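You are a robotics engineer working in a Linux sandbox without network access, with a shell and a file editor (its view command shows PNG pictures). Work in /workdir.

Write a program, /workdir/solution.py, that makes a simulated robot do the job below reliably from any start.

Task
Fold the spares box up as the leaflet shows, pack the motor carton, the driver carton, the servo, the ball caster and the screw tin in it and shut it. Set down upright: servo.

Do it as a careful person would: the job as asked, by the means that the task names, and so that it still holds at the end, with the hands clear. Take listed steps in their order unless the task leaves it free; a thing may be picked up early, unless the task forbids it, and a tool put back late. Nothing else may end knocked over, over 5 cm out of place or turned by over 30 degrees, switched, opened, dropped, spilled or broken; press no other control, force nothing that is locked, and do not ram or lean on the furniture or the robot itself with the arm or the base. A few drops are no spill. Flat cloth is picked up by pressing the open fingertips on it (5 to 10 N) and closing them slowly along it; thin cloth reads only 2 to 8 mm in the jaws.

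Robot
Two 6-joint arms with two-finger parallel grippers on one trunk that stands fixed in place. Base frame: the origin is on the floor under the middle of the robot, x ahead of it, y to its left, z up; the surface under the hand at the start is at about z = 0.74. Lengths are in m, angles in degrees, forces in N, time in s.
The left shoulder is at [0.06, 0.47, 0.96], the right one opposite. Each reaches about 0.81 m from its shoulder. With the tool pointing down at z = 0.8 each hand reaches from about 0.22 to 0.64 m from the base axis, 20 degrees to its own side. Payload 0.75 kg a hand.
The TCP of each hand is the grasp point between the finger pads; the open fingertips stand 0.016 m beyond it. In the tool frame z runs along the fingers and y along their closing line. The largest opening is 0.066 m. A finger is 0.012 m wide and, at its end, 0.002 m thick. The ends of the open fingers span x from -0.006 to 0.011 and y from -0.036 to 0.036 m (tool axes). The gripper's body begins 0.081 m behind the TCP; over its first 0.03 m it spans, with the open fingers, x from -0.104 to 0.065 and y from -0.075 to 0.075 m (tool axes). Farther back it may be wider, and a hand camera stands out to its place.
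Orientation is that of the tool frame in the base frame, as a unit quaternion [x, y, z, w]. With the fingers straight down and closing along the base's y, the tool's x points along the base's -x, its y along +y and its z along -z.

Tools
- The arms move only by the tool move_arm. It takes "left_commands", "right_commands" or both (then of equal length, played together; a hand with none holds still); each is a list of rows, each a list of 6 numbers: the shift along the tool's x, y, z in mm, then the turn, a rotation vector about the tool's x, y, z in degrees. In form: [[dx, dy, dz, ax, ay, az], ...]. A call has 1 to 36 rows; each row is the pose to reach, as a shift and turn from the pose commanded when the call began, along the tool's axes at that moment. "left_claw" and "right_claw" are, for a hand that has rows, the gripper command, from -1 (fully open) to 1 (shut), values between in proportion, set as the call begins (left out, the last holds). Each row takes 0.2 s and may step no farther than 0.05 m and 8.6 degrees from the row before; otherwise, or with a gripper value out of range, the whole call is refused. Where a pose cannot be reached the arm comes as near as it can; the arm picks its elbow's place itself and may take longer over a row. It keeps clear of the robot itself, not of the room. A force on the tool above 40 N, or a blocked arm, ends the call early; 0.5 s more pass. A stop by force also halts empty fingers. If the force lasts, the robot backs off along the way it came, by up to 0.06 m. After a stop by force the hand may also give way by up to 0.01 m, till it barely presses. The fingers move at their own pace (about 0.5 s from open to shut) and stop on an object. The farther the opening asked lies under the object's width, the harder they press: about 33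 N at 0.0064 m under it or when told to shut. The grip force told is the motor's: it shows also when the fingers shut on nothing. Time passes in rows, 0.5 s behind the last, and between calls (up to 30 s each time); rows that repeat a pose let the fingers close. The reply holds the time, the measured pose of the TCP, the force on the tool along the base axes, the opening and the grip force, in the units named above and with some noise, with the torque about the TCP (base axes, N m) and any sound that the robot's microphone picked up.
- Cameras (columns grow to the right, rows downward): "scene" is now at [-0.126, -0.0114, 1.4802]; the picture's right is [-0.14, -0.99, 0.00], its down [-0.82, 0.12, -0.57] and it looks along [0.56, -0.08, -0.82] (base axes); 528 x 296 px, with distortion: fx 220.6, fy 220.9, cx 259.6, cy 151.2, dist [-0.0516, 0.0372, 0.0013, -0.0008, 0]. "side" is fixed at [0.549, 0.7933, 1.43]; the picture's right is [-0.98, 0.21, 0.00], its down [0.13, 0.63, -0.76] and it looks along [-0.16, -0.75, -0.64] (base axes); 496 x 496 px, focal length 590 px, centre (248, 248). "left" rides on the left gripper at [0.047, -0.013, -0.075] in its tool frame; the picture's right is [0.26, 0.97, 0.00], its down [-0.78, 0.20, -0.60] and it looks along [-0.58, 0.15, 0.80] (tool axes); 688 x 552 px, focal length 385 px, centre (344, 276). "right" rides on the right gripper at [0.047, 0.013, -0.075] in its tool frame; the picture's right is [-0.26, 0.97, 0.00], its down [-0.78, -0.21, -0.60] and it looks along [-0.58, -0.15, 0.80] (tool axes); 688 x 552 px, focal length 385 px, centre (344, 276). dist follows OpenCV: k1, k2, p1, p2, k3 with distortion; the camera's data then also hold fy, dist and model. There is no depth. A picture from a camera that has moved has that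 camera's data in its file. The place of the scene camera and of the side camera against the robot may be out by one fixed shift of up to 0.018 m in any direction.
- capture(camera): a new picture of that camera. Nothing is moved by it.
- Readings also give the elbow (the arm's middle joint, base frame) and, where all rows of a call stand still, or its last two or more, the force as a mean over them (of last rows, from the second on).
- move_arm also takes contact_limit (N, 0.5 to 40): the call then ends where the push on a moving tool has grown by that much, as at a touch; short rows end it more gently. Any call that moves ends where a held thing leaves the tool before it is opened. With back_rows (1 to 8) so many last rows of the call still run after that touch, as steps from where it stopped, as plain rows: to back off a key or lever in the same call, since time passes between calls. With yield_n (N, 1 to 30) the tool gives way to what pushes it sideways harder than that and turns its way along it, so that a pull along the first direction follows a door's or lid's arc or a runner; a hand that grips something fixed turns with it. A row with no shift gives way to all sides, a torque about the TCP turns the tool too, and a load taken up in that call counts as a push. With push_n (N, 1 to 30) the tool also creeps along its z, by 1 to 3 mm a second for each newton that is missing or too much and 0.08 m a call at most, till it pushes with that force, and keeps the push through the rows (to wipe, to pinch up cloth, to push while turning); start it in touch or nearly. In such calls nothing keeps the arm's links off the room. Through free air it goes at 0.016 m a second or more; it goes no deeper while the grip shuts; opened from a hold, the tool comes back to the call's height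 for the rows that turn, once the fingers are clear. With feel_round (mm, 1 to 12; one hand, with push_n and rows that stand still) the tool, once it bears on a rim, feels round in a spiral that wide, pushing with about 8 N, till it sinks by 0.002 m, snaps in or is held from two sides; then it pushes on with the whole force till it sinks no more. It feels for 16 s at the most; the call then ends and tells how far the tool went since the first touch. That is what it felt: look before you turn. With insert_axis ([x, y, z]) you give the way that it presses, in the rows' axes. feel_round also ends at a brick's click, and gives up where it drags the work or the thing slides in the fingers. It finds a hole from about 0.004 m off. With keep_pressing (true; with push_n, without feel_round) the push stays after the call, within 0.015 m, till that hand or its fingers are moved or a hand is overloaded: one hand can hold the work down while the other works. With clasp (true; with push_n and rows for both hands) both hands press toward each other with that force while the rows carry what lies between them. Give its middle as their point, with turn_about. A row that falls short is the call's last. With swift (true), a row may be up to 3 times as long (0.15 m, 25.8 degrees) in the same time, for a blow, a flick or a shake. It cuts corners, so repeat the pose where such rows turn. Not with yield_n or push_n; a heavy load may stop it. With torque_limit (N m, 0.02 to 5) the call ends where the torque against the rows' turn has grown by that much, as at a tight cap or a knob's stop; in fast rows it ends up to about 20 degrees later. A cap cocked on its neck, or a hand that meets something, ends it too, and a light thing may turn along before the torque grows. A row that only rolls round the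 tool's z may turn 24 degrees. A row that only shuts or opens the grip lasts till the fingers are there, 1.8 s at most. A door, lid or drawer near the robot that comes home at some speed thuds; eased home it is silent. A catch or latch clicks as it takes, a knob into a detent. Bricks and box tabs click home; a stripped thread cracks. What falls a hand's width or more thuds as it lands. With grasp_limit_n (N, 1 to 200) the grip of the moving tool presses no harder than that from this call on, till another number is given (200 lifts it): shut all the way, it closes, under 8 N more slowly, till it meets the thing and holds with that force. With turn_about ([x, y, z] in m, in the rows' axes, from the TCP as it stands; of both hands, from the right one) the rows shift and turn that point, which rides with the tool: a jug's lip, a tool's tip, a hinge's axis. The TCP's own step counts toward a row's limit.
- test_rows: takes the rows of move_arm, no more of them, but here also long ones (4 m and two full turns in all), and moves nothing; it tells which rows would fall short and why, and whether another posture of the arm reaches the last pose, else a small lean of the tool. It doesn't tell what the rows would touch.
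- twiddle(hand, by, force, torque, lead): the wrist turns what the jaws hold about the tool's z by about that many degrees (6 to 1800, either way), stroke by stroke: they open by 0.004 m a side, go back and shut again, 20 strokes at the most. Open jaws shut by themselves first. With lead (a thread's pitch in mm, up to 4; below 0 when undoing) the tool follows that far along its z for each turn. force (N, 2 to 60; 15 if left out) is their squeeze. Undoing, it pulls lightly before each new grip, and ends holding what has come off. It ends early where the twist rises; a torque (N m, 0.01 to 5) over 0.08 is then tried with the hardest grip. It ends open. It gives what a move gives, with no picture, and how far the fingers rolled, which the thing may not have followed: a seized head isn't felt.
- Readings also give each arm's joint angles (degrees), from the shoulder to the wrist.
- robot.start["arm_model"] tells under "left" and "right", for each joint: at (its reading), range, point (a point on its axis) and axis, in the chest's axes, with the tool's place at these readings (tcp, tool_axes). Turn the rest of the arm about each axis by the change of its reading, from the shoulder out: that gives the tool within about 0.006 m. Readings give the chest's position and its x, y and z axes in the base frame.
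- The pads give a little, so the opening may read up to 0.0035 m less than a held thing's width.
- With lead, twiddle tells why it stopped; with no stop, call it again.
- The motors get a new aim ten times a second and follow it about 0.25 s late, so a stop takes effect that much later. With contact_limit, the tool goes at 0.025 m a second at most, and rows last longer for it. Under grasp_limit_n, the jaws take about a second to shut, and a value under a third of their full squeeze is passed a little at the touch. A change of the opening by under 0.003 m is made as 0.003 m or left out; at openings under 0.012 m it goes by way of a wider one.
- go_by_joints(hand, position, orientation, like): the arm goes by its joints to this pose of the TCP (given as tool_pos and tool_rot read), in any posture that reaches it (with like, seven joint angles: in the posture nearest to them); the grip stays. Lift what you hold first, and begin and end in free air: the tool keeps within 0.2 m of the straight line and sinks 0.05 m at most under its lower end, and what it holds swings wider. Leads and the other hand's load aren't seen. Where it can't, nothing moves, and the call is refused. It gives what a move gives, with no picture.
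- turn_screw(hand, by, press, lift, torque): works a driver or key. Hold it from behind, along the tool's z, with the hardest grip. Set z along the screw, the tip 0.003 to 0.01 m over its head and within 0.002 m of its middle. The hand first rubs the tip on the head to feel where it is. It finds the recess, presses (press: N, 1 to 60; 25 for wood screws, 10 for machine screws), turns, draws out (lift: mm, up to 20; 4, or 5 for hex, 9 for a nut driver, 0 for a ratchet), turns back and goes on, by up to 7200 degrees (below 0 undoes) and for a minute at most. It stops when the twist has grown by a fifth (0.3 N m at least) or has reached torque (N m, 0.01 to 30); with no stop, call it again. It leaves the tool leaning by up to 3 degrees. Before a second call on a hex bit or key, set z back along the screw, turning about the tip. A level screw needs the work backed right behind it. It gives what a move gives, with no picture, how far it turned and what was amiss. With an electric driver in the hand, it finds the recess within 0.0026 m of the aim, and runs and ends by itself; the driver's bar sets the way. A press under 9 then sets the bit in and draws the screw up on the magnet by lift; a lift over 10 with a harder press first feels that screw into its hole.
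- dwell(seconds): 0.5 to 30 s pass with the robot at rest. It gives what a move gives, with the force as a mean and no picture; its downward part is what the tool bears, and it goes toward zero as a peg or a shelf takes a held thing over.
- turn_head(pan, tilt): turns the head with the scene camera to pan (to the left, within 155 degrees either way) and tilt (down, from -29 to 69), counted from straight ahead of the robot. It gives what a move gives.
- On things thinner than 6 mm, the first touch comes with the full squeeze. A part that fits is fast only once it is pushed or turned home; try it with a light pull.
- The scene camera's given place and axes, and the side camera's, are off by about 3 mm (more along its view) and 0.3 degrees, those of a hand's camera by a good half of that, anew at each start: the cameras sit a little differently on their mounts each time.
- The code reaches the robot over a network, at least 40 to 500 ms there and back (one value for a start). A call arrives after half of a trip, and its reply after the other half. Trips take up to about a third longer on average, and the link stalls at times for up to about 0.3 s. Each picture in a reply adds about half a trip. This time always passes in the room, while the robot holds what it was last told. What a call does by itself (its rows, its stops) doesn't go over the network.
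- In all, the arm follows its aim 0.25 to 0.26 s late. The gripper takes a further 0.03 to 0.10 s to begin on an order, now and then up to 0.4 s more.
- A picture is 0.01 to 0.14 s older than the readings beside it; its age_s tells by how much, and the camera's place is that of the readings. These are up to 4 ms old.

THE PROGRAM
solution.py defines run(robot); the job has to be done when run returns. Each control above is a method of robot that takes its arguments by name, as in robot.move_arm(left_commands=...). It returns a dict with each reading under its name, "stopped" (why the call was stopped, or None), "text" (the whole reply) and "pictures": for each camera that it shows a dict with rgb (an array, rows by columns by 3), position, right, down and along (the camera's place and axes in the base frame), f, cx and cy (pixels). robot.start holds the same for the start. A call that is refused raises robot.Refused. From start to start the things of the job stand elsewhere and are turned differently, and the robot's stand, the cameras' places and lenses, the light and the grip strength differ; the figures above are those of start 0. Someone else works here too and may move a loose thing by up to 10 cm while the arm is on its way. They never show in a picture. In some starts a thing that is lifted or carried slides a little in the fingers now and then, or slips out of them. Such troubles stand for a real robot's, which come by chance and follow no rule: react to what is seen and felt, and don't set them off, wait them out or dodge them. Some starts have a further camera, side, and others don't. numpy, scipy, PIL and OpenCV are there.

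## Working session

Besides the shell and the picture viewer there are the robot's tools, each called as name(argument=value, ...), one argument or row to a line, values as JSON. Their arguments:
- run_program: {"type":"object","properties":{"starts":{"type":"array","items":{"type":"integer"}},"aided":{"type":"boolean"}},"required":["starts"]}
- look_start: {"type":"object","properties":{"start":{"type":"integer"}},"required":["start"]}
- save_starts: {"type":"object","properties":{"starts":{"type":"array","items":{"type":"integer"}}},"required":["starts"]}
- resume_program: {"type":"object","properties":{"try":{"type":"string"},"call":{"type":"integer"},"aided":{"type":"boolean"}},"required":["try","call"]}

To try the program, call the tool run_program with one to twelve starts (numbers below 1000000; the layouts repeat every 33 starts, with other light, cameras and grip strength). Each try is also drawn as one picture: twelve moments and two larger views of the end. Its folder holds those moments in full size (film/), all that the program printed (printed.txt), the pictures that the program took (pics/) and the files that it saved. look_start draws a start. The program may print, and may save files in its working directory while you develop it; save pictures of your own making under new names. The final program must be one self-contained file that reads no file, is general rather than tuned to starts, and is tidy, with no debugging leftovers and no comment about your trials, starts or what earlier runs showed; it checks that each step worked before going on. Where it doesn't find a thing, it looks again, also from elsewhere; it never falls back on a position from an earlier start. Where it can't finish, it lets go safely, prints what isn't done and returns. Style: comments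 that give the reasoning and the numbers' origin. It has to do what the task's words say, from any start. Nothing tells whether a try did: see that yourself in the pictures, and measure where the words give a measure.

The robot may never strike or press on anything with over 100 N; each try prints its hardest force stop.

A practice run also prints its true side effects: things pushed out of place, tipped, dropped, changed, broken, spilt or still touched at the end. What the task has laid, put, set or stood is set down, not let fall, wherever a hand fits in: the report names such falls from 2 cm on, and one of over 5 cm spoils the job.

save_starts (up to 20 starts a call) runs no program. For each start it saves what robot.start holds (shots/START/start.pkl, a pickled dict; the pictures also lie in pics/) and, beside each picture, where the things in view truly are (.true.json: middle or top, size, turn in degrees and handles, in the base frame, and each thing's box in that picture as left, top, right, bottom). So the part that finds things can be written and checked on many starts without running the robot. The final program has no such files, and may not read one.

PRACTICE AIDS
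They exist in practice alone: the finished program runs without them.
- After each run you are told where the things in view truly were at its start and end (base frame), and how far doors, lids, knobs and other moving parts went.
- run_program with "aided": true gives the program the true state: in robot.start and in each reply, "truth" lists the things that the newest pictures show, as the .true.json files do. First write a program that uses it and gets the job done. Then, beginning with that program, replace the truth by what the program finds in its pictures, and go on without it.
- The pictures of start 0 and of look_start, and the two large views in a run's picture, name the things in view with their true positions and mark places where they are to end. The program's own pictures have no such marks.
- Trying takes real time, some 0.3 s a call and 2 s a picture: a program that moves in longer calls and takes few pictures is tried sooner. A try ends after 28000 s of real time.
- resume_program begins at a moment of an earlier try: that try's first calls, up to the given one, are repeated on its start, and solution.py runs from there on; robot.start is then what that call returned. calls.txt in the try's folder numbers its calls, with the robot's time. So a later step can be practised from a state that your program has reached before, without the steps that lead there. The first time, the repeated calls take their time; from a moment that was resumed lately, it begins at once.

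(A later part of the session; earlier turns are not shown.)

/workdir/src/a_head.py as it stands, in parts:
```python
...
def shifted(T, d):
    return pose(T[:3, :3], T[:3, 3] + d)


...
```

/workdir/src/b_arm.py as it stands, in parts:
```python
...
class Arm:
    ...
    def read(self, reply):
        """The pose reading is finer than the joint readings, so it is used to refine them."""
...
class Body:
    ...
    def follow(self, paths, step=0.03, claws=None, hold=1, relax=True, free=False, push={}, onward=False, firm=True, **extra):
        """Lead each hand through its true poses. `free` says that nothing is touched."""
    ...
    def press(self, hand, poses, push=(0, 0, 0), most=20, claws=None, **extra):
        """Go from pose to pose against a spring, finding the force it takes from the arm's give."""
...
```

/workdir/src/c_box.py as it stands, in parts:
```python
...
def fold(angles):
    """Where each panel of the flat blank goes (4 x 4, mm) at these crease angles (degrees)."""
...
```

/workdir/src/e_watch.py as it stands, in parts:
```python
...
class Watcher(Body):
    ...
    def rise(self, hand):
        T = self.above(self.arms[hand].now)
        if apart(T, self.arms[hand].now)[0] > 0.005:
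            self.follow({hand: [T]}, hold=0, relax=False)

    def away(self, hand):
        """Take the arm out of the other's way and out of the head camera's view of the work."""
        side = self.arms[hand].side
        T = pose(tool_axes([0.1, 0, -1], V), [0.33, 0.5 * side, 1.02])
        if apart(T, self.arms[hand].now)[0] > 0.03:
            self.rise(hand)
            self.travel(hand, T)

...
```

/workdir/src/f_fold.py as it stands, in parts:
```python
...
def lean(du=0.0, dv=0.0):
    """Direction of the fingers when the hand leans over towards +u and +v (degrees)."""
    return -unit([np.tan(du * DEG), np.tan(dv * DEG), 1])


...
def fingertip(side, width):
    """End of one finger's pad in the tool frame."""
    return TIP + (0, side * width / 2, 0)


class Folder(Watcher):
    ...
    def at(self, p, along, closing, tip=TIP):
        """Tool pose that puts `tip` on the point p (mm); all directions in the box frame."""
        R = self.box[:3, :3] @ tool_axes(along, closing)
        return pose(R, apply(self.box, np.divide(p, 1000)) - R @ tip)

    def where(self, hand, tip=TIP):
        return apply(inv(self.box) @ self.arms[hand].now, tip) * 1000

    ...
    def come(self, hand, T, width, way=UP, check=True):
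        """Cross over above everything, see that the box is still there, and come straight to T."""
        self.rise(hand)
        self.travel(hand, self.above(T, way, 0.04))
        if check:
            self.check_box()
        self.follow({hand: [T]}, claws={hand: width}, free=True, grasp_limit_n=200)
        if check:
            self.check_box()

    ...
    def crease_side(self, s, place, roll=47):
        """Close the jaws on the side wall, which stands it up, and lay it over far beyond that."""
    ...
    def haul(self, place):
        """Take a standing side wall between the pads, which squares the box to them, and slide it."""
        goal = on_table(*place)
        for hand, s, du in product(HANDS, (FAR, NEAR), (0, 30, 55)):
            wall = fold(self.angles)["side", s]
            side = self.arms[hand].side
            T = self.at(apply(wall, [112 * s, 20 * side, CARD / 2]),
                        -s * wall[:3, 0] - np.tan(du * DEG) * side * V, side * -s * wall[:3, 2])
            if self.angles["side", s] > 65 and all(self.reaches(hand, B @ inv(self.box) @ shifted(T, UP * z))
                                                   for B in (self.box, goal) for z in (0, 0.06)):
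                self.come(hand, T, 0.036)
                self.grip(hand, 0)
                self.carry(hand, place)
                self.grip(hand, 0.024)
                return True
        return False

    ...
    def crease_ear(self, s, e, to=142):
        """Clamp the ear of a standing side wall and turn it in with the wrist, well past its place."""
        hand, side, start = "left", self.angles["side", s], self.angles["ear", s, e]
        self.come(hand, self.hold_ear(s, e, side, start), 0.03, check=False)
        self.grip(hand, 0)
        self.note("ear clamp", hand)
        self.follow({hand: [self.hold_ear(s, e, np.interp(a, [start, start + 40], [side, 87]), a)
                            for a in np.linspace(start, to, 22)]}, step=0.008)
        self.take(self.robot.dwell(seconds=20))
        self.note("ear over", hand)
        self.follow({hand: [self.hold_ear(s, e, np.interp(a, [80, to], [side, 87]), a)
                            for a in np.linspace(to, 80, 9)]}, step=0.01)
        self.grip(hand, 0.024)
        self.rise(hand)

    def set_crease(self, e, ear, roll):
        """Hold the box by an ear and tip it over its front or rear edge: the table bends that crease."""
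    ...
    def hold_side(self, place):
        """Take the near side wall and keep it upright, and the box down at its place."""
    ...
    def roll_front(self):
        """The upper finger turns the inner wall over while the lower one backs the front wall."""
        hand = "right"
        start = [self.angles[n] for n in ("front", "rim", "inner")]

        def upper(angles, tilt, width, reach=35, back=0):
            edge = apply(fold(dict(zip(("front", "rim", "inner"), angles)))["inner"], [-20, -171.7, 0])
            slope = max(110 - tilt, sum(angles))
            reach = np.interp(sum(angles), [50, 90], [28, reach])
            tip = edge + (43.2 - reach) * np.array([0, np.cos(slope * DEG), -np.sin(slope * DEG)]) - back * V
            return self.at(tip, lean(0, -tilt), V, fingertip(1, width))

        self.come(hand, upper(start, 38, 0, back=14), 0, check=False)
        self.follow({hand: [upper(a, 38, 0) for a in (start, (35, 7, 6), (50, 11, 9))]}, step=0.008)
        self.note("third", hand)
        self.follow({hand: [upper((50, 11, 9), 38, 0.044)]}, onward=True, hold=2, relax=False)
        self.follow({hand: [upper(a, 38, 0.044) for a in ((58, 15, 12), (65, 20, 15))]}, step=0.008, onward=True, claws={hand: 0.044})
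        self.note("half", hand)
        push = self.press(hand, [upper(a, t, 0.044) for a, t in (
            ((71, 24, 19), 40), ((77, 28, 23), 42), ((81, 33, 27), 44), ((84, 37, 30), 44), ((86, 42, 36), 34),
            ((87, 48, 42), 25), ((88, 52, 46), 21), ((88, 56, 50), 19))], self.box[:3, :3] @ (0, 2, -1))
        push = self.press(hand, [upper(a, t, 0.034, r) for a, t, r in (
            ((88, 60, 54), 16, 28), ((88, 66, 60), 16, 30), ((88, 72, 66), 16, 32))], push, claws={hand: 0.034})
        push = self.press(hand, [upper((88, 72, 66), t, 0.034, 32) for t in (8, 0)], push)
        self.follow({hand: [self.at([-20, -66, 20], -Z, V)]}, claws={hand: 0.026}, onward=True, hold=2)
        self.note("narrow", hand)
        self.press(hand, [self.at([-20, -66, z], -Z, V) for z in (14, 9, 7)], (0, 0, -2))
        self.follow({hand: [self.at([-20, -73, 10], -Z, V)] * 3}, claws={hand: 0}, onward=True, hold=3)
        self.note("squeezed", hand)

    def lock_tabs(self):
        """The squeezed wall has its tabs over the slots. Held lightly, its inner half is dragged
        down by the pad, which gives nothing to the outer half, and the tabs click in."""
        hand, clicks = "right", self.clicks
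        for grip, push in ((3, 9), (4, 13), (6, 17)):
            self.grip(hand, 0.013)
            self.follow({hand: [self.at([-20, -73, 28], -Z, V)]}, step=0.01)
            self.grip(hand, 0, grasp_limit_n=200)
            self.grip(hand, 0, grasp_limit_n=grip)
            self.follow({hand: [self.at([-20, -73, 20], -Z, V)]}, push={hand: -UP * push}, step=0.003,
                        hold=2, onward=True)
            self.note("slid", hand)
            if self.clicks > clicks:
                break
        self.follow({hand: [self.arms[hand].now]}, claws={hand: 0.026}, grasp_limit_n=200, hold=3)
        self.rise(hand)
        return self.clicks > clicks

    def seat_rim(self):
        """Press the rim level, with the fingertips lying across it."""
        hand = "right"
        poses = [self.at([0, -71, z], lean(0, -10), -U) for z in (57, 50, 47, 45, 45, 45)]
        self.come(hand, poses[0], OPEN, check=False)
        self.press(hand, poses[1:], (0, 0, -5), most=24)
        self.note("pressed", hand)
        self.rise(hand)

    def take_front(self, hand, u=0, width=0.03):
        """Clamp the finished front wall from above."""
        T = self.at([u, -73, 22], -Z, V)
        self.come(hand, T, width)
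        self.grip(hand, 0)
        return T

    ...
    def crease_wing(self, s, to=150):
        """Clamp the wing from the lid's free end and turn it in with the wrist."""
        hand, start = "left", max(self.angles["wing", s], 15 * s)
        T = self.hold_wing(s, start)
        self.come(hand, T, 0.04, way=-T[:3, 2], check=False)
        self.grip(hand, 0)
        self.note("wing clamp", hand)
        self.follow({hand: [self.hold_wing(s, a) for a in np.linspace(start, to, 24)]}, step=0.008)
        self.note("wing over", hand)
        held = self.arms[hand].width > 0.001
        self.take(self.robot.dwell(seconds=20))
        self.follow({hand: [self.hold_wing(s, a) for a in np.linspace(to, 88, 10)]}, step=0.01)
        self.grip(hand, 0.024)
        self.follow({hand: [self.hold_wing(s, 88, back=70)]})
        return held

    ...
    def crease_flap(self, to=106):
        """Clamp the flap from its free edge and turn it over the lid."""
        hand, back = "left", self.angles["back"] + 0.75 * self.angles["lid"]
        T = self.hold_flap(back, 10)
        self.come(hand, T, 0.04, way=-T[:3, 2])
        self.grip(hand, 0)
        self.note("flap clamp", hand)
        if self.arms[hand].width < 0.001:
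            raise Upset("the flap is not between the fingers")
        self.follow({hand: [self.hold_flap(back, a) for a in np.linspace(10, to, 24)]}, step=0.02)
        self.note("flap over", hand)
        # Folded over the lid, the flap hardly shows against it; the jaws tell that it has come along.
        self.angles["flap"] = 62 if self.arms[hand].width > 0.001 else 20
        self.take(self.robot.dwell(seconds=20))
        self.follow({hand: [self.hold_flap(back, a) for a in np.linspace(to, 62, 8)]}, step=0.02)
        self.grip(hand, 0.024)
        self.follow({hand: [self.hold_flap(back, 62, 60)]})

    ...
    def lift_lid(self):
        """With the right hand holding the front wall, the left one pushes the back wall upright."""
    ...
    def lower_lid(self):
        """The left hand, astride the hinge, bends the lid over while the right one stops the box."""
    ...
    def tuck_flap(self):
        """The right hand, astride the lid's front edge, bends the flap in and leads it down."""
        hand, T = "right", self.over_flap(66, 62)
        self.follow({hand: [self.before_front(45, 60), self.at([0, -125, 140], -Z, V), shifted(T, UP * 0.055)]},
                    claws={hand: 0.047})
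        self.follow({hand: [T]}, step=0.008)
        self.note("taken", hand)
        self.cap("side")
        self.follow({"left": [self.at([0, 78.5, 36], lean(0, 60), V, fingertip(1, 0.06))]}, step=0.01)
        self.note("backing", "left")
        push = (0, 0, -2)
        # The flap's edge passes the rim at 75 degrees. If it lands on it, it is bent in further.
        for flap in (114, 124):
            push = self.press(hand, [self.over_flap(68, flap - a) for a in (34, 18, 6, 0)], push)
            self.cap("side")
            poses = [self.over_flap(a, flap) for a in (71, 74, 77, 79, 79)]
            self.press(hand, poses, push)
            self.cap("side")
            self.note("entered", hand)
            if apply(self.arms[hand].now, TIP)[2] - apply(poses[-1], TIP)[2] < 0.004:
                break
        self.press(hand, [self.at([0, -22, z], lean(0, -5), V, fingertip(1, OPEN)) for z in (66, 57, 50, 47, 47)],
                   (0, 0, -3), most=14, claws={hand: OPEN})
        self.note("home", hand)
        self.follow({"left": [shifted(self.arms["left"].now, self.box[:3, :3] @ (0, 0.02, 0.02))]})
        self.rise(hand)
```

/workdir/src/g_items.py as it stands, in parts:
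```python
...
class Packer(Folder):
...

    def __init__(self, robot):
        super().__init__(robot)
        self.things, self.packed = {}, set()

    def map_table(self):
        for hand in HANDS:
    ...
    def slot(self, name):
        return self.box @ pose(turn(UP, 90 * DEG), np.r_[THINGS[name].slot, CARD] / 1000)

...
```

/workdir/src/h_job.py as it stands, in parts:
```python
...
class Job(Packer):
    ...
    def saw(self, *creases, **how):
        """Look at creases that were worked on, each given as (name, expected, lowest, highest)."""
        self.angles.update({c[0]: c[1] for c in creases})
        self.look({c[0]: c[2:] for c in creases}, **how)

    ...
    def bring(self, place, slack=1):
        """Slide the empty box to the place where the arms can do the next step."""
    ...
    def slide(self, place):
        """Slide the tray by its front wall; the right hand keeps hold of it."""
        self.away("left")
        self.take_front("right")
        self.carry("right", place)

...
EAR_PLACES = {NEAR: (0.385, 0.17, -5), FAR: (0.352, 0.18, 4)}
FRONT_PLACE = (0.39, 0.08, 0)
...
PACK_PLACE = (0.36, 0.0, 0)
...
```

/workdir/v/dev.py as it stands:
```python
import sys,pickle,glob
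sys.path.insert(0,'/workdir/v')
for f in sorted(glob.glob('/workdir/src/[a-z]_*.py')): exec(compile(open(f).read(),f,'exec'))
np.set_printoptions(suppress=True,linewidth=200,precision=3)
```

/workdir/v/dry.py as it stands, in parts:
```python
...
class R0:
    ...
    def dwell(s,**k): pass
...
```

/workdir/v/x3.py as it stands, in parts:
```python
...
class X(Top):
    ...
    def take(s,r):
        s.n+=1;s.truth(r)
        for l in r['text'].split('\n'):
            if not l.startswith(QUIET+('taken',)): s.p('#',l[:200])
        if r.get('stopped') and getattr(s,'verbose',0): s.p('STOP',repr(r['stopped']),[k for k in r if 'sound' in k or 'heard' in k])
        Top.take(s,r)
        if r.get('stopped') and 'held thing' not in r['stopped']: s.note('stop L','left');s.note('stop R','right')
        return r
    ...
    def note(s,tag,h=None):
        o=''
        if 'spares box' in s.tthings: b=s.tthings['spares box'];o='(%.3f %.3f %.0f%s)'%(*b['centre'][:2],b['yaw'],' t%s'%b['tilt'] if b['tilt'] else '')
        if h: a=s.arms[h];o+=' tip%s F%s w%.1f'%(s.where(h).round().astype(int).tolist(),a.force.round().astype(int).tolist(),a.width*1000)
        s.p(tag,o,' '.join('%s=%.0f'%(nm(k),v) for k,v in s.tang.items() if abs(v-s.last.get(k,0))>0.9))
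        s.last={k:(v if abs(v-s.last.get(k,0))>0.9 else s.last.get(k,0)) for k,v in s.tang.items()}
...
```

```bash
cd /workdir; cat src/h_job.py; cat v/x3.py; cat v/brief.sh
```

```text
# ---------------------------------------------------------------- the job

class Job(Packer):
    """The steps in the leaflet's order, each looked at and repeated till it has worked."""

    locked = False      # whether the front wall's tabs have clicked in

    def saw(self, *creases, **how):
        """Look at creases that were worked on, each given as (name, expected, lowest, highest)."""
        self.angles.update({c[0]: c[1] for c in creases})
        self.look({c[0]: c[2:] for c in creases}, **how)

    def swept(self, places):
        """How much the box would run into on its way through these poses."""
        things = ~self.plain & (GRID[..., 0] > 0.26) | (self.ground > 0)
        shapes = [P for B in line(self.box, places, 0.02, 4 * DEG) for P in faces(B, self.angles)[::2]]
        return np.sum(things * grid_cover(shapes))

    def way_to(self, place):
        """Poses for dragging the blank. Under the fingertips it turns by only about 0.6 radians
        per metre that it slides, so it is led to and fro where the way is too short."""
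        x, y, yaw = place
        start, left = self.box[:2, 3], wrap(yaw * DEG - rotvec(self.box)[2])
        ways = []
        for aside, stroke, count in product((0, -0.025), (0, 0.04, 0.08, 0.12), (1, 2, 3)):
            stops = np.array([start, (min(start[0], x) + aside, start[1]),
                              *[(x + aside, y + stroke), (x + aside, y)] * count, (x, y)])
            run = np.cumsum(np.linalg.norm(np.diff(stops, axis=0), axis=1))
            way = [on_table(*p, yaw - a) for p, a in zip(stops[1:], left * (1 - run / (run[-1] + 1e-9)) / DEG)]
            ways.append((self.swept(way) + 5 * max(abs(left) - 0.6 * run[-1], 0) / DEG + 20 * run[-1], way))
        return min(ways, key=lambda w: w[0])[1]

    def bring(self, place, slack=1):
        """Slide the empty box to the place where the arms can do the next step."""
        for ease in (1, 1, 1.3, 1.6, 2, 2.5):
            off = inv(on_table(*place)) @ self.box
            if np.all(abs(np.r_[off[:2, 3], rotvec(off)[2]]) < max(slack, ease) * np.array([0.008, 0.012, 3.5 * DEG])):
                return
            if not self.haul(place):
                self.drag(self.way_to(place))
            self.saw()
        raise GiveUp("the box does not slide to the place of work")

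    # Each step below returns True if its aim is reached. If not, it does one piece of work
    # towards it and looks at the result.

    def clear_table(self):
        self.find_all(THINGS)
        # The caster goes first, to get a spot on the brown table, where it shows best.
        todo = sorted(filter(self.in_the_way, self.things), key=lambda n: n != "ball caster")
        if todo:
            self.map_table()
        for name in todo:
            self.inspect(name)
            if not self.in_the_way(name) or self.park(name):
                break
        return not todo

    def raise_side(self, s):
        side, ear, place = ("side", s), ("ear", s, REAR), SIDE_PLACES[s]
        angle, bent = self.angles[side], self.angles[ear]
        if angle > 72:
            return True
        if angle > 35:
            self.bring(place, 4)
            self.crease_side(s, place)
            self.saw((side, 78, angle - 8, 96), (ear, bent, 0, 44), far=s == FAR)
        elif bent < 12 and angle < 12:
            self.bring(place)
            self.pinch((115.5 * s, 73.5), V, 52.7, -s * V)
            self.saw((ear, 20, 0, 36), far=s == FAR)
        else:
            self.bring(place, 2)
            self.saw((side, self.tip_side(s), angle - 4, 84), (ear, bent, 0, 44), far=s == FAR)

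    def tuck_ears(self, s):
        todo = [e for e in (REAR, FRONT) if self.angles["ear", s, e] < 65]
        if not todo:
            return True
        self.bring(EAR_PLACES[s])
        along = lean(20, -42) if s == NEAR else lean(0, -40)
        closing = turn(along, 30 * DEG * (s == NEAR)) @ np.cross(Z, along)
        self.pin("right", (72, -162) if s == NEAR else (-55, -158), along, closing, force=8)
        for e in todo:
            self.crease_ear(s, e)
            self.angles["ear", s, e] = 80
        self.away("right")
        self.saw(*[(("ear", s, e), 80, 0, 96) for e in todo], (("side", s), 78, 60, 96))

    def fold_front(self):
        if self.locked:
            return True
        if self.angles["front"] < 9:
            self.bring(EAR_PLACES[NEAR])
            self.set_crease(FRONT, ("ear", NEAR, REAR), 55)
            return self.saw(("front", 19, 0, 44))
        self.bring(FRONT_PLACE)
        if self.angles["front"] < 80:
            self.hold_side(FRONT_PLACE)
            self.roll_front()
        else:
            self.take_front("right", -20)
        self.locked = self.lock_tabs()
        if self.locked:
            self.seat_rim()
        self.away("right")
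        self.grip("left", 0.024)
        self.angles.update({n: 89 for s in (NEAR, FAR) for n in (("side", s), ("ear", s, FRONT))})
        if self.locked:
            self.angles.update(front=90, rim=90, inner=90)
            return self.saw()
        self.saw(("front", 90, 12, 94), ("rim", 90, 0, 98), ("inner", 90, 0, 110))

    def raise_back(self):
        if self.angles["back"] + 0.75 * self.angles["lid"] > 29:
            return True
        self.bring(LID_PLACE, 3)
        self.set_back(LID_PLACE)
        self.angles.update({("ear", s, REAR): 84 for s in (NEAR, FAR)})
        self.saw(("back", 37, 0, 64), ("lid", 0, -8, 24))

    def slide(self, place):
        """Slide the tray by its front wall; the right hand keeps hold of it."""
        self.away("left")
        self.take_front("right")
        self.carry("right", place)

    def let_go(self):
        self.grip("right", 0.03)
        self.away("right")

    def fold_wing(self, s):
        if self.angles["wing", s] > 76:
            return True
        self.slide((*LID_PLACE[:2], -20 if s == NEAR else 6))
        held = self.crease_wing(s)
        self.let_go()
        self.saw((("wing", s), 87, 64 * held, 112))

    def fold_flap(self):
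        if self.angles["flap"] > 40:
            return True
        self.slide((*LID_PLACE[:2], -6))
        self.crease_flap()
        self.let_go()
        self.saw(("back", self.angles["back"], 10, 64))

    def pack(self):
        gap, turned = apart(self.box, on_table(*PACK_PLACE))
        if not self.packed and (gap > 0.015 or turned > 6 * DEG):
            self.slide(PACK_PLACE)
            self.let_go()
            return self.saw()
        self.map_table()
        self.count_in()
        todo = [name for name in THINGS if name not in self.packed]
        if not todo:
            self.saw()
            return True
        missing = self.find_all(todo)
        for name in todo:
            if name not in missing and self.stow(name):
                break

    def close(self):
        if self.angles["back"] + self.angles["lid"] > 170:
            return True
        self.slide(PACK_PLACE)
        self.lift_lid()
        self.lower_lid()
        self.tuck_flap()
        self.angles.update(back=90, lid=90)
        self.away("right")
        self.saw(("back", 90, 30, 94), ("lid", 90, 0, 94))

    def steps(self):
        """What is to be done, the step that does it, and the creases that it works on."""
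        for s, name in ((NEAR, "near"), (FAR, "far")):
            yield f"raise the {name} side wall", partial(self.raise_side, s), {("side", s): (0, 96), ("ear", s, REAR): (0, 44)}
        for s, name in ((FAR, "far"), (NEAR, "near")):
            yield f"turn the {name} ears in", partial(self.tuck_ears, s), {("ear", s, e): (0, 96) for e in (FRONT, REAR)}
        yield "roll the front wall over and lock it", self.fold_front, {"front": (0, 94), "rim": (0, 98), "inner": (0, 110)}
        yield "crease the back wall", self.raise_back, {"back": (0, 64), "lid": (-8, 24)}
        for s, name in ((NEAR, "near"), (FAR, "far")):
            yield f"crease the lid's {name} wing", partial(self.fold_wing, s), {("wing", s): (0, 112)}
        yield "crease the lid's flap", self.fold_flap, {"back": (0, 64), "lid": (-8, 24)}
        yield "pack the five things", self.pack, {}
        yield "shut the lid", self.close, {"back": (30, 94), "lid": (0, 94)}

    def withdraw(self):
        """Let go, without dropping a load from a height, and take both hands away."""
        arm = self.arms["right"]
        if self.load and arm.width > THINGS[self.load].width - 0.005:
            self.put_down()
        self.load = None
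        for hand in HANDS:
            self.grip(hand, min(self.arms[hand].width + 0.02, OPEN), grasp_limit_n=200)
        for hand in HANDS:
            self.away(hand)

    def insist(self, step, doubts={}, tries=8):
        """Repeat a step till it has worked. After a mishap, let go and look again first."""
        upset = False
        for _ in range(tries):
            try:
                if upset:
                    self.withdraw()
                    self.look(doubts, close=False)
                    self.look(doubts)
                    upset = False
                if step():
                    return
            except Upset as mishap:
                print("beginning the step anew:", mishap)
                self.note("UPSET %s" % mishap)
                upset = True
        raise GiveUp("the step keeps going wrong")

    def do(self, step, doubts):
        if step not in (self.pack, self.close):
            self.insist(self.clear_table, tries=14)
        self.insist(step, doubts, 20 if step == self.pack else 8)


SIDE_PLACES = {NEAR: (0.392, 0.16, 0), FAR: (0.373, 0.17, 4)}
EAR_PLACES = {NEAR: (0.385, 0.17, -5), FAR: (0.352, 0.18, 4)}
FRONT_PLACE = (0.39, 0.08, 0)
LID_PLACE = (0.38, 0.06, 0)
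PACK_PLACE = (0.36, 0.0, 0)


def run(robot):
    job = Job(robot)
    todo = list(job.steps())
    try:
        job.calibrate()
        while todo:
            job.do(*todo[0][1:])
            todo.pop(0)
    except (GiveUp, Upset, robot.Refused) as reason:
        print(f"Giving up: {reason}. Not done:", "; ".join(step[0] for step in todo))
    try:
        job.withdraw()
    except (Upset, robot.Refused) as reason:
        print("The hands could not be taken clear:", reason)
from chk import *
from x2 import NAMES,QUIET
import traceback,time
Top=Job if 'Job' in globals() else Folder
class X(Top):
    """logs against the truth when aided; keeps all pictures"""
    def __init__(s,robot):
        s.f=open('log.txt','w',buffering=1);s.n=-1;s.shots=[];s.tang={};s.tthings={};s.gauge=np.eye(4);s.last={};s.fresh=[];s.marks={}
        s.t0=time.time();Top.__init__(s,robot)
    def p(s,*a): print(s.n,*a,file=s.f)
    def truth(s,r):
        for t in r.get('truth',[]):
            s.tthings[t['name']]=t
            if 'now' in t and t['name'][11:] in NAMES: s.tang[NAMES[t['name'][11:]]]=t['now']
        s.fresh=r.get('truth',[])
    def take(s,r):
        s.n+=1;s.truth(r)
        for l in r['text'].split('\n'):
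            if not l.startswith(QUIET+('taken',)): s.p('#',l[:200])
        if r.get('stopped') and getattr(s,'verbose',0): s.p('STOP',repr(r['stopped']),[k for k in r if 'sound' in k or 'heard' in k])
        Top.take(s,r)
        if r.get('stopped') and 'held thing' not in r['stopped']: s.note('stop L','left');s.note('stop R','right')
        return r
    def tbox(s):
        if 'spares box' not in s.tthings: return None
        b=s.tthings['spares box'];A=[(0,0)];B=[b['centre'][:2]];yaw=b['yaw']
        piv={'front wall':(0,-.0765),'back wall':(0,.0765),'left side':(-.0915,0),'right side':(.0915,0)}
        for t in s.fresh:
            if t['name'][11:] in piv and 'pivot' in t: A.append(piv[t['name'][11:]]);B.append(t['pivot'][:2])
        A=np.array(A,float);B=np.array(B);a=A-A.mean(0);b=B-B.mean(0)
        if np.ptp(A,axis=0).max()>0.1: yaw=(np.degrees(np.arctan2((a[:,0]*b[:,1]-a[:,1]*b[:,0]).sum(),(a*b).sum()))+yaw)/2
        R=turn(UP,yaw*DEG);return pose(R,[*(B.mean(0)-R[:2,:2]@A.mean(0)),TABLE])
    def shot(s,name):
        s.flush();r=s.robot.capture(camera=name);s.n+=1;s.truth(r);pic=r['pictures'][name]
        s.shots.append(dict(n=s.n,cam=name,pic=pic,q={h:s.arms[h].q for h in HANDS},w={h:s.arms[h].width for h in HANDS},ang=dict(s.tang),things=dict(s.tthings),tbox=s.tbox(),gauge=s.gauge,box=s.box,angles=dict(s.angles)))
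        return r
    def picture(s,name): return s.shot(name)['pictures'][name]
    def view(s,name):
        v=Top.view(s,name);s.shots[-1]['camera']=v.camera.copy();return v
    def cap(s,*cams):
        for c in cams:
            if c!='side' or s.has_side: s.shot(c)
    def boxerr(s):
        T=s.tbox()
        if T is None: return ''
        d=inv(s.gauge@T)@s.box;return 'err(%.1f %.1f %.1f)'%(*d[:2,3]*1000,rotvec(d)[2]/DEG)
    def look(s,ranges={},far=False,close=True):
        t=time.time();Top.look(s,ranges,far,close);s.shots[-1]['ranges']=ranges;s.shots[-1]['hand']=close
        s.p('look',s.boxerr(),' '.join('%s=%.0f%s'%(nm(k),v,'/%.0f'%s.tang[k] if k in s.tang else '') for k,v in s.angles.items() if k in ranges or abs(v-s.tang.get(k,v))>2.5),'(%.3f %.3f %.0f)'%(*s.box[:2,3],rotvec(s.box)[2]/DEG))
        if getattr(s,'cheat',0):
            for k,v in s.tang.items():
                if abs(v-s.angles[k])>6 and any(NAMES.get(t['name'][11:])==k for t in s.fresh): s.angles[k]=v
    def swing(s,h,q,depth=3):
        if depth<3: s.p('split',h,depth)
        Top.swing(s,h,q,depth)
    def report(s,sightings,misses):
        s.p('calib',' '.join('%s%.1f'%(g[0][0],np.linalg.norm(m)) for g,m in zip(sightings,misses)),s.boxerr(),'t%.0f'%(time.time()-s.t0))
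        if s.tbox() is not None: s.gauge=s.box@inv(s.tbox())
        s.sightings=sightings
    def note(s,tag,h=None):
        o=''
        if 'spares box' in s.tthings: b=s.tthings['spares box'];o='(%.3f %.3f %.0f%s)'%(*b['centre'][:2],b['yaw'],' t%s'%b['tilt'] if b['tilt'] else '')
        if h: a=s.arms[h];o+=' tip%s F%s w%.1f'%(s.where(h).round().astype(int).tolist(),a.force.round().astype(int).tolist(),a.width*1000)
        s.p(tag,o,' '.join('%s=%.0f'%(nm(k),v) for k,v in s.tang.items() if abs(v-s.last.get(k,0))>0.9))
        s.last={k:(v if abs(v-s.last.get(k,0))>0.9 else s.last.get(k,0)) for k,v in s.tang.items()}
    def tell(s):
        T=s.tbox()
        if T is not None: s.p('things',' '.join('%s%s%s'%(n[:5],(apply(inv(T),s.tthings[n]['centre'])*1000).round().astype(int).tolist(),' t%s'%s.tthings[n]['tilt'] if s.tthings[n].get('tilt') else '') for n in THINGS if n in s.tthings).replace(', ',','))
    def withdraw(s):
        Top.withdraw(s);s.tell()
    def state(s): return {k:v for k,v in s.__dict__.items() if k not in ('f','robot','shots','marks','reply')}
    def mark(s,tag):
        pickle.dump((s.n,s.state()),open('marks.pk','ab'));s.p('MARK',tag,'t%.0f'%(time.time()-s.t0))
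    def save(s):
        s.flush()
    def flush(s):
        for h in s.shots: pickle.dump({**h,'pic':{**h['pic'],'rgb':cv2.imencode('.png',h['pic']['rgb'],[cv2.IMWRITE_PNG_COMPRESSION,1])[1]}},open('shots.pk','ab'))
        s.shots.clear()
def frames(f):
    f=open(f,'rb')
    while f.peek(1): yield pickle.load(f)
def load_shots(run,keep=lambda h:True):
    import os;d='/workdir/runs/'+run
    if os.path.exists(d+'/shots.pkl'): return [h for h in pickle.load(open(d+'/shots.pkl','rb')) if keep(h)]
    return [{**h,'pic':{**h['pic'],'rgb':cv2.imdecode(h['pic']['rgb'],1)}} for h in frames(d+'/shots.pk') if keep(h)]
def load_marks(run):
    import os;d='/workdir/runs/'+run
    return pickle.load(open(d+'/marks.pkl','rb')) if os.path.exists(d+'/marks.pkl') else dict(frames(d+'/marks.pk'))
def runner(f,resume=None):
    def run(robot):
        if resume:
            e=X.__new__(X);e.__dict__.update(load_marks(resume[0])[resume[1]])
            e.f=open('log.txt','w',buffering=1);e.robot=robot;e.shots=[];e.marks={};e.t0=time.time();e.reply=robot.start;e.load=getattr(e,'load',None);e.clicks=getattr(e,'clicks',0);e.things=getattr(e,'things',{});e.packed=getattr(e,'packed',set())
        else: e=X(robot);e.has_side='side' in robot.start['pictures']
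        try: f(e)
        except Exception: print(" | ".join(l.strip()[-60:] for l in traceback.format_exc().split("\n") if "File" in l and "src" in l)[-300:],traceback.format_exc().strip().split("\n")[-1][:300],file=e.f)
        e.p('END t%.0f cpu%.0f'%(time.time()-e.t0,time.process_time()));e.save()
    return run

def whole(e,first=0,last=99):
    if not hasattr(e,'seam'): e.calibrate();e.mark('calibrated')
    for k,(text,step,doubts) in enumerate(e.steps()):
        if first<=k<=last: e.do(step,doubts);e.mark('%d %s'%(k,text))
    e.withdraw();e.cap('side','scene');e.note('end');e.p({nm(k):round(v) for k,v in e.tang.items()})
# brief.sh RUN [from] [to]
awk -v a=${2:-0} -v b=${3:-99999} '$1>=a && $1<=b' /workdir/runs/$1/log.txt | grep -v "^[0-9]*   press\|in box.*False\|^[0-9]* \(down\|shut\|pinched\|held\|ear clamp\|ear over\|third\|half\|narrow\)" | sed -e 's/rim=90\/[0-9]* inner=90\/[0-9]* //' | cut -c1-${W:-150}
```

```bash
cd /workdir; grep -h "inspect" runs/058_start*/log.txt | awk '{print $3,$4,$5}' | sed 's/(.*//' | awk '{k=$1; v=($2 ~ /^[0-9-]/)?$2:$3; a[k]=a[k]" "v} END{for(k in a) print k, a[k]}'; grep -h "before" runs/058_start*/log.txt | awk '{print $3,$4,$5,$6}' | sed 's/(.*//' | awk '{k=$1; v=($2 ~ /^[0-9-]/)?$2"/"$3:$3"/"$4; a[k]=a[k]" "v} END{for(k in a) print k, a[k]}'; grep -n "MARK 3" runs/058_start105/log.txt; W=170 sh v/brief.sh 058_start105 380 560 | grep -v "find\|press" | head -50
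```

```text
servo  0.70 0.87 0.68 0.58 0.79 0.87 0.89 0.81 0.64 0.37 0.49 0.76 0.75 0.75 0.72 0.74 0.85 0.59 0.74 0.83 0.82
driver  0.87 0.91 0.88 0.84 0.83 0.83 0.86 0.82 0.89 0.91 0.88 0.87 0.88 0.87 0.83 0.87
ball  0.88 0.87 0.93 0.92 0.92 0.90 0.80 0.83 0.91 0.89 0.59 0.91 0.92 0.89 0.50 0.90 0.92
motor  0.86 0.87 0.87 0.84 0.86 0.81 0.81 0.81 0.79 0.76 0.83 0.83 0.75 0.83 0.87 0.80 0.81 0.76 0.77 0.81 0.82
screw  0.85 0.85 0.86 0.83 0.83 0.85 0.84 0.83 0.84 0.85 0.85 0.77 0.84 0.84 0.75 0.84
servo  0.81/0.0 0.84/1.0 0.80/1.0 0.73/1.0 0.84/1.0 0.86/1.0 0.85/0.0 0.88/1.0 0.76/2.2 0.85/2.2 0.81/1.0 0.78/1.0 0.54/1.0 0.74/1.0 0.66/1.0 0.47/0.0 0.65/3.2 0.87/1.4 0.86/0.0
driver  0.86/0.0 0.38/1.0 0.77/1.4 0.85/0.0 0.84/1.0 0.85/1.0 0.78/1.4 0.84/2.2 0.79/1.4 0.81/1.4 0.63/2.2 0.66/3.2 0.62/1.0 0.84/1.0 0.83/1.0 0.54/1.4
ball  0.83/2.2 0.90/1.0 0.89/0.0 0.89/0.0 0.88/0.0 0.89/1.0 0.81/1.0 0.85/1.0 0.85/2.0 0.87/1.4 0.53/0.0 0.88/1.0 0.86/1.4 0.88/0.0 0.52/1.0 0.89/0.0 0.86/2.0
motor  0.26/3.6 0.27/3.2 0.30/2.2 0.81/1.0 0.81/2.0 0.57/1.0 0.59/17.0 0.59/16.0 0.31/1.0 0.79/0.0 0.48/2.2 0.48/2.2 0.57/1.4 0.61/3.2 0.59/3.2 0.82/2.2 0.46/1.4 0.77/1.0 0.61/1.0 0.54/1.0 0.49/1.0
screw  0.84/1.4 0.82/1.4 0.83/1.0 0.85/1.0 0.84/1.4 0.84/1.0 0.83/1.4 0.84/1.4 0.82/0.0 0.84/0.0 0.84/1.0 0.81/1.4 0.83/0.0 0.84/1.0 0.84/1.4 0.85/1.0
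58:364 MARK 3 turn the near ears in t685
380 look err(-1.5 -0.4 -0.3) front=22/20 nBE=80/85 (0.385 0.173 -3)
395 look err(-1.1 0.1 -0.2) front=22/19 nBE=80/85 (0.392 0.079 -0)
421 # stopped in row 4 (right hand): the held thing left the tool; the commanded pose is now the measured one
426 squeezed (0.397 0.083 0 t1) tip[-18, -71, 16] F[-2, -2, -4] w8.3 front=90 rim=71 inner=109 fS=88
431 slid (0.396 0.082 0) tip[-19, -72, 24] F[4, 6, 9] w10.4 nS=89 inner=107
436 slid (0.396 0.081 -1) tip[-21, -71, 19] F[5, 9, 11] w14.3 front=89 rim=74 inner=96
441 slid (0.395 0.079 -1) tip[-22, -75, 14] F[-1, 1, 10] w9.4 nS=90 rim=80 inner=100
450 look err(0.0 -2.4 0.0) front=90/90 nBE=80/84 (0.393 0.079 0)
455 # heard: click, click
460 slid (0.396 0.075 0) tip[-22, -78, 8] F[1, 1, 8] w9.4 rim=82 inner=98 nW=1
465 slid (0.396 0.072 0) tip[-23, -81, 2] F[4, 6, 8] w9.5 rim=83 inner=97
470 slid (0.396 0.072 0) tip[-23, -81, 2] F[5, 8, 11] w9.2 nBE=84
478 look err(-0.1 -2.3 0.1) front=90/89 nBE=80/84 (0.392 0.071 0)
488 slid (0.396 0.068 0) tip[-22, -77, 9] F[4, 5, 8] w9.4 
493 slid (0.395 0.065 0) tip[-24, -80, 3] F[3, 4, 7] w9.5 
498 slid (0.395 0.065 0) tip[-24, -81, 2] F[1, 2, 11] w9.2 rim=84 inner=96
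506 look err(0.3 -2.7 0.1) front=90/89 nBE=80/83 (0.391 0.064 0)
521 look err(-0.1 -2.8 -0.2) nBE=80/83 (0.389 0.081 -0)
531 slid (0.392 0.077 0) tip[-23, -78, 6] F[-1, -1, 7] w9.5 
536 slid (0.391 0.075 0) tip[-24, -80, 2] F[9, 11, 11] w9.4 
541 slid (0.391 0.074 0) tip[-23, -81, 2] F[2, 3, 11] w9.2 
550 look err(-0.2 -2.6 -0.2) front=90/89 nBE=80/83 (0.388 0.076 -0)
560 slid (0.391 0.073 0) tip[-23, -77, 9] F[4, 5, 7] w9.4 
```

```bash
cd /workdir; cat > v/ed.py <<'EOF'
def sub(f,old,new):
    f='/workdir/src/'+f if '/' not in f else f
    s=open(f).read();assert s.count(old)==1,(s.count(old),old[:60]);open(f,'w').write(s.replace(old,new))
EOF
cat v/chk.py; cd v; python - <<'EOF'
from ed import sub
# 1 home
sub('f_fold.py','''        self.press(hand, [self.at([0, -22, z], lean(0, -5), V, fingertip(1, OPEN)) for z in (66, 57, 50, 47, 47)],
                   (0, 0, -3), most=14, claws={hand: OPEN})
        self.note("home", hand)
        self.follow({"left": [shifted(self.arms["left"].now, self.box[:3, :3] @ (0, 0.02, 0.02))]})
        self.rise(hand)
''','''        # The front finger has to come above the rim before the jaws open, or it would drag the box.
        self.follow({hand: [self.at([0, -22, 68], lean(0, 3), V, fingertip(1, 0.047))]}, step=0.008, onward=True)

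    def on_lid(self, height):
        return self.at([0, -22, height], lean(0, -5), V, fingertip(1, OPEN))

    def press_home(self):
        """Press the lid down with one finger. True if that gets down to the height of the walls."""
        hand = "right"
        self.press(hand, [self.on_lid(z) for z in (68, 57, 50, 47, 47)], (0, 0, -3), most=14, claws={hand: OPEN})
        self.note("home", hand)
        height = self.where(hand, fingertip(1, OPEN))[2]
        self.follow({hand: [self.on_lid(90)]}, step=0.012)
        return height < 54
''')
# 3 tabs
sub('f_fold.py','''        hand, clicks = "right", self.clicks
        for grip, push in ((3, 9), (4, 13), (6, 17)):
            self.grip(hand, 0.013)''','''        hand = "right"
        for grip, push in ((3, 9), (6, 13), (4, 13), (6, 17)):
            if self.locked:
                break
            self.grip(hand, 0.013)''')
sub('f_fold.py','''            self.note("slid", hand)
            if self.clicks > clicks:
                break
''','''            self.note("slid", hand)
''')
sub('f_fold.py','''        self.rise(hand)
        return self.clicks > clicks
''','''        self.rise(hand)

    @property
    def locked(self):
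        """Each of the front wall's two tabs clicks as it goes into its slot."""
        return self.clicks >= 2
''')
# 4 seat
sub('f_fold.py','''        poses = [self.at([0, -71, z], lean(0, -10), -U) for z in (57, 50, 47, 45, 45, 45)]
        self.come(hand, poses[0], OPEN, check=False)
        self.press(hand, poses[1:], (0, 0, -5), most=24)
        self.note("pressed", hand)
        self.rise(hand)
''','''        self.come(hand, self.at([0, -69, 57], -Z, -U), OPEN, check=False)
        for push in (10, 16):
            self.follow({hand: [self.at([0, -69, 49], -Z, -U)]}, step=0.004, push={hand: -UP * push}, hold=2, onward=True)
            self.note("pressed", hand)
        self.rise(hand)
''')
sub('h_job.py','''    locked = False      # whether the front wall's tabs have clicked in

''','''    def __init__(self, robot):
        super().__init__(robot)
        self.firm = set()       # the creases that have been given their last, firm touch

''')
sub('h_job.py','''        if self.locked:
            return True
        if self.angles["front"] < 9:
            self.bring(EAR_PLACES[NEAR])
            self.set_crease(FRONT, ("ear", NEAR, REAR), 55)
            return self.saw(("front", 19, 0, 44))
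        self.bring(FRONT_PLACE)
        if self.angles["front"] < 80:
            self.hold_side(FRONT_PLACE)
            self.roll_front()
        else:
            self.take_front("right", -20)
        self.locked = self.lock_tabs()
        if self.locked:
            self.seat_rim()
        self.away("right")
''','''        if "rim" in self.firm:
            return True
        if self.angles["front"] < 9 and not self.locked:
            self.bring(EAR_PLACES[NEAR])
            self.set_crease(FRONT, ("ear", NEAR, REAR), 55)
            return self.saw(("front", 19, 0, 44))
        if not self.locked:
            self.bring(FRONT_PLACE)
            if self.angles["front"] < 80:
                self.hold_side(FRONT_PLACE)
                self.roll_front()
            else:
                self.take_front("right", -20)
            self.lock_tabs()
        if self.locked:
            self.seat_rim()
            self.firm.add("rim")
        self.away("right")
''')
# 5 sides
sub('h_job.py','''        if angle > 72:
            return True
        if angle > 35:
            self.bring(place, 4)
            self.crease_side(s, place)
''','''        if side in self.firm and angle > 70:
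            return True
        if angle > 35:
            self.bring(place, 4)
            self.crease_side(s, place)
            self.firm.add(side)
''')
sub('f_fold.py','''            wall = fold(self.angles)["side", s]
            side = self.arms[hand].side''','''            wall = fold({("side", s): max(self.angles["side", s], 78)})["side", s]
            side = self.arms[hand].side''')
sub('f_fold.py','''        hand, side, start = "left", self.angles["side", s], self.angles["ear", s, e]
''','''        hand, side, start = "left", max(self.angles["side", s], 78), self.angles["ear", s, e]
''')
sub('f_fold.py','''        self.take(self.robot.dwell(seconds=20))
        self.note("ear over", hand)
''','''        held = self.arms[hand].width > 0.001
        self.take(self.robot.dwell(seconds=20))
        self.note("ear over", hand)
''')
sub('f_fold.py','''                            for a in np.linspace(to, 80, 9)]}, step=0.01)
        self.grip(hand, 0.024)
        self.rise(hand)
''','''                            for a in np.linspace(to, 80, 9)]}, step=0.01)
        self.grip(hand, 0.024)
        self.rise(hand)
        return held
''')
sub('h_job.py','''        for e in todo:
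            self.crease_ear(s, e)
            self.angles["ear", s, e] = 80
        self.away("right")
        self.saw(*[(("ear", s, e), 80, 0, 96) for e in todo], (("side", s), 78, 60, 96))
''','''        worked = []
        for e in todo:
            # An ear that was between the jaws to the end has come along, however little of it shows.
            worked.append((("ear", s, e), 80, 66 * self.crease_ear(s, e), 96))
            self.angles["ear", s, e] = 80
        self.away("right")
        self.saw(*worked, (("side", s), 78, 60, 96))
''')
# 6 flap
sub('f_fold.py','''        self.come(hand, T, 0.04, way=-T[:3, 2])
''','''        self.come(hand, T, 0.056, way=-T[:3, 2], check=False)
''')
sub('f_fold.py','''        self.come(hand, T, 0.04, way=-T[:3, 2], check=False)
''','''        self.come(hand, T, 0.056, way=-T[:3, 2], check=False)
''')
# 2 close
sub('h_job.py','''        if self.angles["back"] + self.angles["lid"] > 170:
            return True
        self.slide(PACK_PLACE)
        self.lift_lid()
        self.lower_lid()
        self.tuck_flap()
        self.angles.update(back=90, lid=90)
        self.away("right")
        self.saw(("back", 90, 30, 94), ("lid", 90, 0, 94))
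''','''        # Without its flap tucked in, the lid springs back to some 50 degrees at either crease.
        nearly = self.angles["back"] + self.angles["lid"] > 150
        if nearly and "lid" in self.firm and self.angles["back"] + self.angles["lid"] > 168:
            return True
        if nearly:
            self.come("right", self.on_lid(90), OPEN)
        else:
            self.angles["flap"] = 62
            self.slide(PACK_PLACE)
            self.lift_lid()
            self.lower_lid()
            self.tuck_flap()
        self.firm.discard("lid")
        self.angles.update(back=90, lid=90, flap=90)
        if self.press_home():
            self.firm.add("lid")
        if not nearly:
            self.follow({"left": [shifted(self.arms["left"].now, self.box[:3, :3] @ (0, 0.02, 0.02))]})
        self.away("right")
        self.saw(("back", 90, 30, 94), ("lid", 90, 0, 94))
''')
EOF
grep -h "out of reach\|robot's body" /workdir/runs/058_start*/log.txt | cut -c1-260 | head -8; grep -h " home\| entered" /workdir/runs/058_start*/log.txt | cut -c1-150
```

```text
from dev import *
from scipy.spatial import cKDTree
def _box(x,y,z,d=8):
    g=[np.linspace(a,b,max(2,int((b-a)/d)+1)) for a,b in (x,y,z)]
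    P=np.stack(np.meshgrid(*g,indexing='ij'),-1).reshape(-1,3)
    on=np.any([(P[:,i]==g[i][0])|(P[:,i]==g[i][-1]) for i in range(3)],0)
    return P[on]
BODY=np.vstack([_box((-35,35),(-78,78),(-112,-75)),_box((-120,-55),(-22,22),(-150,-95)),_box((-55,-35),(-15,15),(-150,-112)),_box((40,65),(-28,28),(-100,-78)),_box((-30,30),(-30,30),(-200,-112))])
def fingers(w):
    P=[]
    for z in np.arange(16,-76,-4.):
        k=min((16-z)/76,1)
        for x in np.linspace(-6-28*k,11+17*k,4):
            for y in (0,2+26*k):
                P+=[(x,w/2+y,z),(x,-w/2-y,z)]
    return np.array(P)
def cloud(arm,q,w):
    T=arm.actual(q);_,pts,_=arm.chain(q)
    F=apply(T,fingers(w*1000)/1000);Bd=apply(T,BODY/1000)
    links=np.vstack([np.linspace(pts[4],pts[2],25),np.linspace(pts[2],pts[1],20)])
    return F,Bd,links
def panel_dist(P,name,frames):
    Q=apply(inv(frames[name]),P);poly=np.array(PANELS[name][3],np.float32)
    a=poly;b=np.roll(poly,-1,0);d=b-a
    t=np.clip(((Q[:,None,:2]-a)*d).sum(2)/(d*d).sum(1),0,1);e=np.linalg.norm(Q[:,None,:2]-a-t[...,None]*d,axis=2).min(1)
    x,y=Q[:,0:1],Q[:,1:2];ins=(((a[:,1]>y)!=(b[:,1]>y))&(x<d[:,0]*(y-a[:,1])/np.where(d[:,1]==0,1e-9,d[:,1])+a[:,0])).sum(1)%2==1
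    return np.hypot(np.where(ins,0,e),np.maximum(abs(Q[:,2]-1.5)-1.5,0))
def nm(n): return n if isinstance(n,str) else {-1:'n',1:'f'}[n[1]]+({'side':'S','wing':'W'}.get(n[0]) or {-1:'FE',1:'BE'}[n[2]])
def clearances(arms,qs,ws,B,angles,hands=HANDS,leaf=0.545):
    out={};C={h:cloud(arms[h],qs[h],ws[h]) for h in qs};fr=fold(angles)
    for h in hands:
        F,Bd,L=C[h];A=np.vstack([F,Bd]);k=h[0]+':';q=qs[h];a=arms[h]
        out[k+'table']=min(Bd[:,2].min(),L[:,2].min()-0.035)*1000-740
        m=(A[:,1]>-0.15)&(A[:,1]<0.45)&(A[:,2]<1.02)
        if m.any(): out[k+'leaf']=((leaf+(A[m,2]-.74)*.555-A[m,0])*0.875).min()*1000
        out[k+'plat']=np.hypot(np.maximum(A[:,0]-.175,0),np.maximum(A[:,2]-.833,0)).min()*1000
        out[k+'wristdeg']=abs(q[4])/DEG; out[k+'limdeg']=np.minimum(q-a.limits[:,0],a.limits[:,1]-q).min()/DEG
        out[k+'elbowdeg']=(q[2]-a.limits[2,0])/DEG
        Pb=apply(inv(B),Bd)*1000;Pf=apply(inv(B),F)*1000
        for n in PANELS:
            out[k+'body-'+nm(n)]=panel_dist(Pb,n,fr).min(); out[k+'fing-'+nm(n)]=panel_dist(Pf,n,fr).min()
    if len(C)==2:
        l,r=C['left'],C['right'];tl,tr=cKDTree(np.vstack(l[:2])),cKDTree(np.vstack(r[:2]))
        out['hands']=1000*min(tl.query(np.vstack(r[:2]))[0].min(),tl.query(r[2])[0].min()-.035,tr.query(l[2])[0].min()-.035,cKDTree(l[2]).query(r[2])[0].min()-.07)
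    return out
def brief(out,lim=15):
    return ' '.join('%s=%.0f'%(k,v) for k,v in out.items() if v<(6 if 'fing-' in k else 10 if 'elbow' in k else lim))
def merge(a,b):
    for k,v in b.items(): a[k]=min(a.get(k,1e9),v)
    return a
273 # left hand out of reach, approached as far as the arm can: row 2 (row 2: the arm would meet the robot's body; short by 0.003 m and 0.0 degrees)
275 # left hand out of reach, approached as far as the arm can: row 1 (row 1: the arm would meet the robot's body; short by 0.01 m and 2.0 degrees)
276 # left hand out of reach, approached as far as the arm can: row 1 (row 1: the arm would meet the robot's body; short by 0.011 m and 2.0 degrees)
409 # left hand out of reach, approached as far as the arm can: row 1 (row 1: the arm would meet the robot's body; short by 0.007 m and 1.0 degrees)
411 # left hand out of reach, approached as far as the arm can: row 1 (row 1: the arm would meet the robot's body; short by 0.005 m and 8.0 degrees)
412 # left hand out of reach, approached as far as the arm can: row 4 (row 4: the arm would meet the robot's body; short by 0.013 m and 4.0 degrees)
191 # left hand out of reach, approached as far as the arm can: row 1 (row 1: the arm would meet the robot's body; short by 0.007 m and 1.0 degrees)
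192 # left hand out of reach, approached as far as the arm can: row 1 (row 1: the arm would meet the robot's body; short by 0.011 m and 2.0 degrees)
800 entered (0.361 0.002 0) tip[1, -39, 59] F[14, 10, -4] w47.8 
805 home (0.361 0.000 0) tip[1, -54, 44] F[-7, -10, 0] w66.0 
779 entered (0.362 0.001 0) tip[1, -39, 59] F[12, 7, -3] w47.3 
784 home (0.365 -0.005 0) tip[1, -47, 64] F[-16, -18, 28] w65.5 
873 entered (0.362 0.005 0) tip[0, -38, 63] F[-11, -10, 6] w45.8 
878 home (0.363 0.005 0) tip[1, -52, 49] F[1, 0, 10] w66.1 
740 entered (0.357 0.001 -1) tip[-1, -39, 59] F[-6, -15, 4] w48.2 
745 home (0.361 -0.009 -1) tip[2, -47, 64] F[-6, -3, 34] w65.5 
806 entered (0.359 0.001 0) tip[1, -40, 60] F[14, 11, -4] w47.8 
811 home (0.359 0.001 0) tip[1, -54, 43] F[7, 11, -4] w65.8 
776 entered (0.358 0.000 0) tip[1, -39, 58] F[13, 10, -3] w47.9 
781 home (0.359 0.000 0) tip[-1, -55, 42] F[12, 14, -3] w65.9 
935 entered (0.356 0.002 -1) tip[0, -39, 59] F[13, 9, -3] w48.0 
940 home (0.357 -0.003 -1) tip[-2, -56, 43] F[-11, -15, 2] w66.0 
766 entered (0.358 0.003 0) tip[-1, -39, 60] F[5, 2, -4] w47.9 
771 home (0.358 0.002 0) tip[0, -56, 43] F[-3, -5, 4] w65.7 
819 entered (0.319 0.013 13) tip[-2, -40, 59] F[8, 11, -6] w46.6 
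824 home (0.319 0.013 13) tip[0, -55, 45] F[3, 4, 3] w65.7 
745 entered (0.351 -0.001 -1) tip[0, -39, 59] F[11, 6, -4] w47.9 flap=104
750 home (0.351 -0.002 -1) tip[0, -57, 42] F[3, 4, -2] w65.9 
836 entered (0.361 0.001 0) tip[0, -40, 59] F[2, -3, -6] w47.9 
841 home (0.361 0.000 0) tip[1, -55, 44] F[4, 5, -1] w66.0 
801 entered (0.361 -0.004 0) tip[0, -39, 60] F[-6, -12, 4] w47.2 
806 home (0.362 -0.016 0) tip[0, -54, 49] F[0, -2, 21] w66.0 
```

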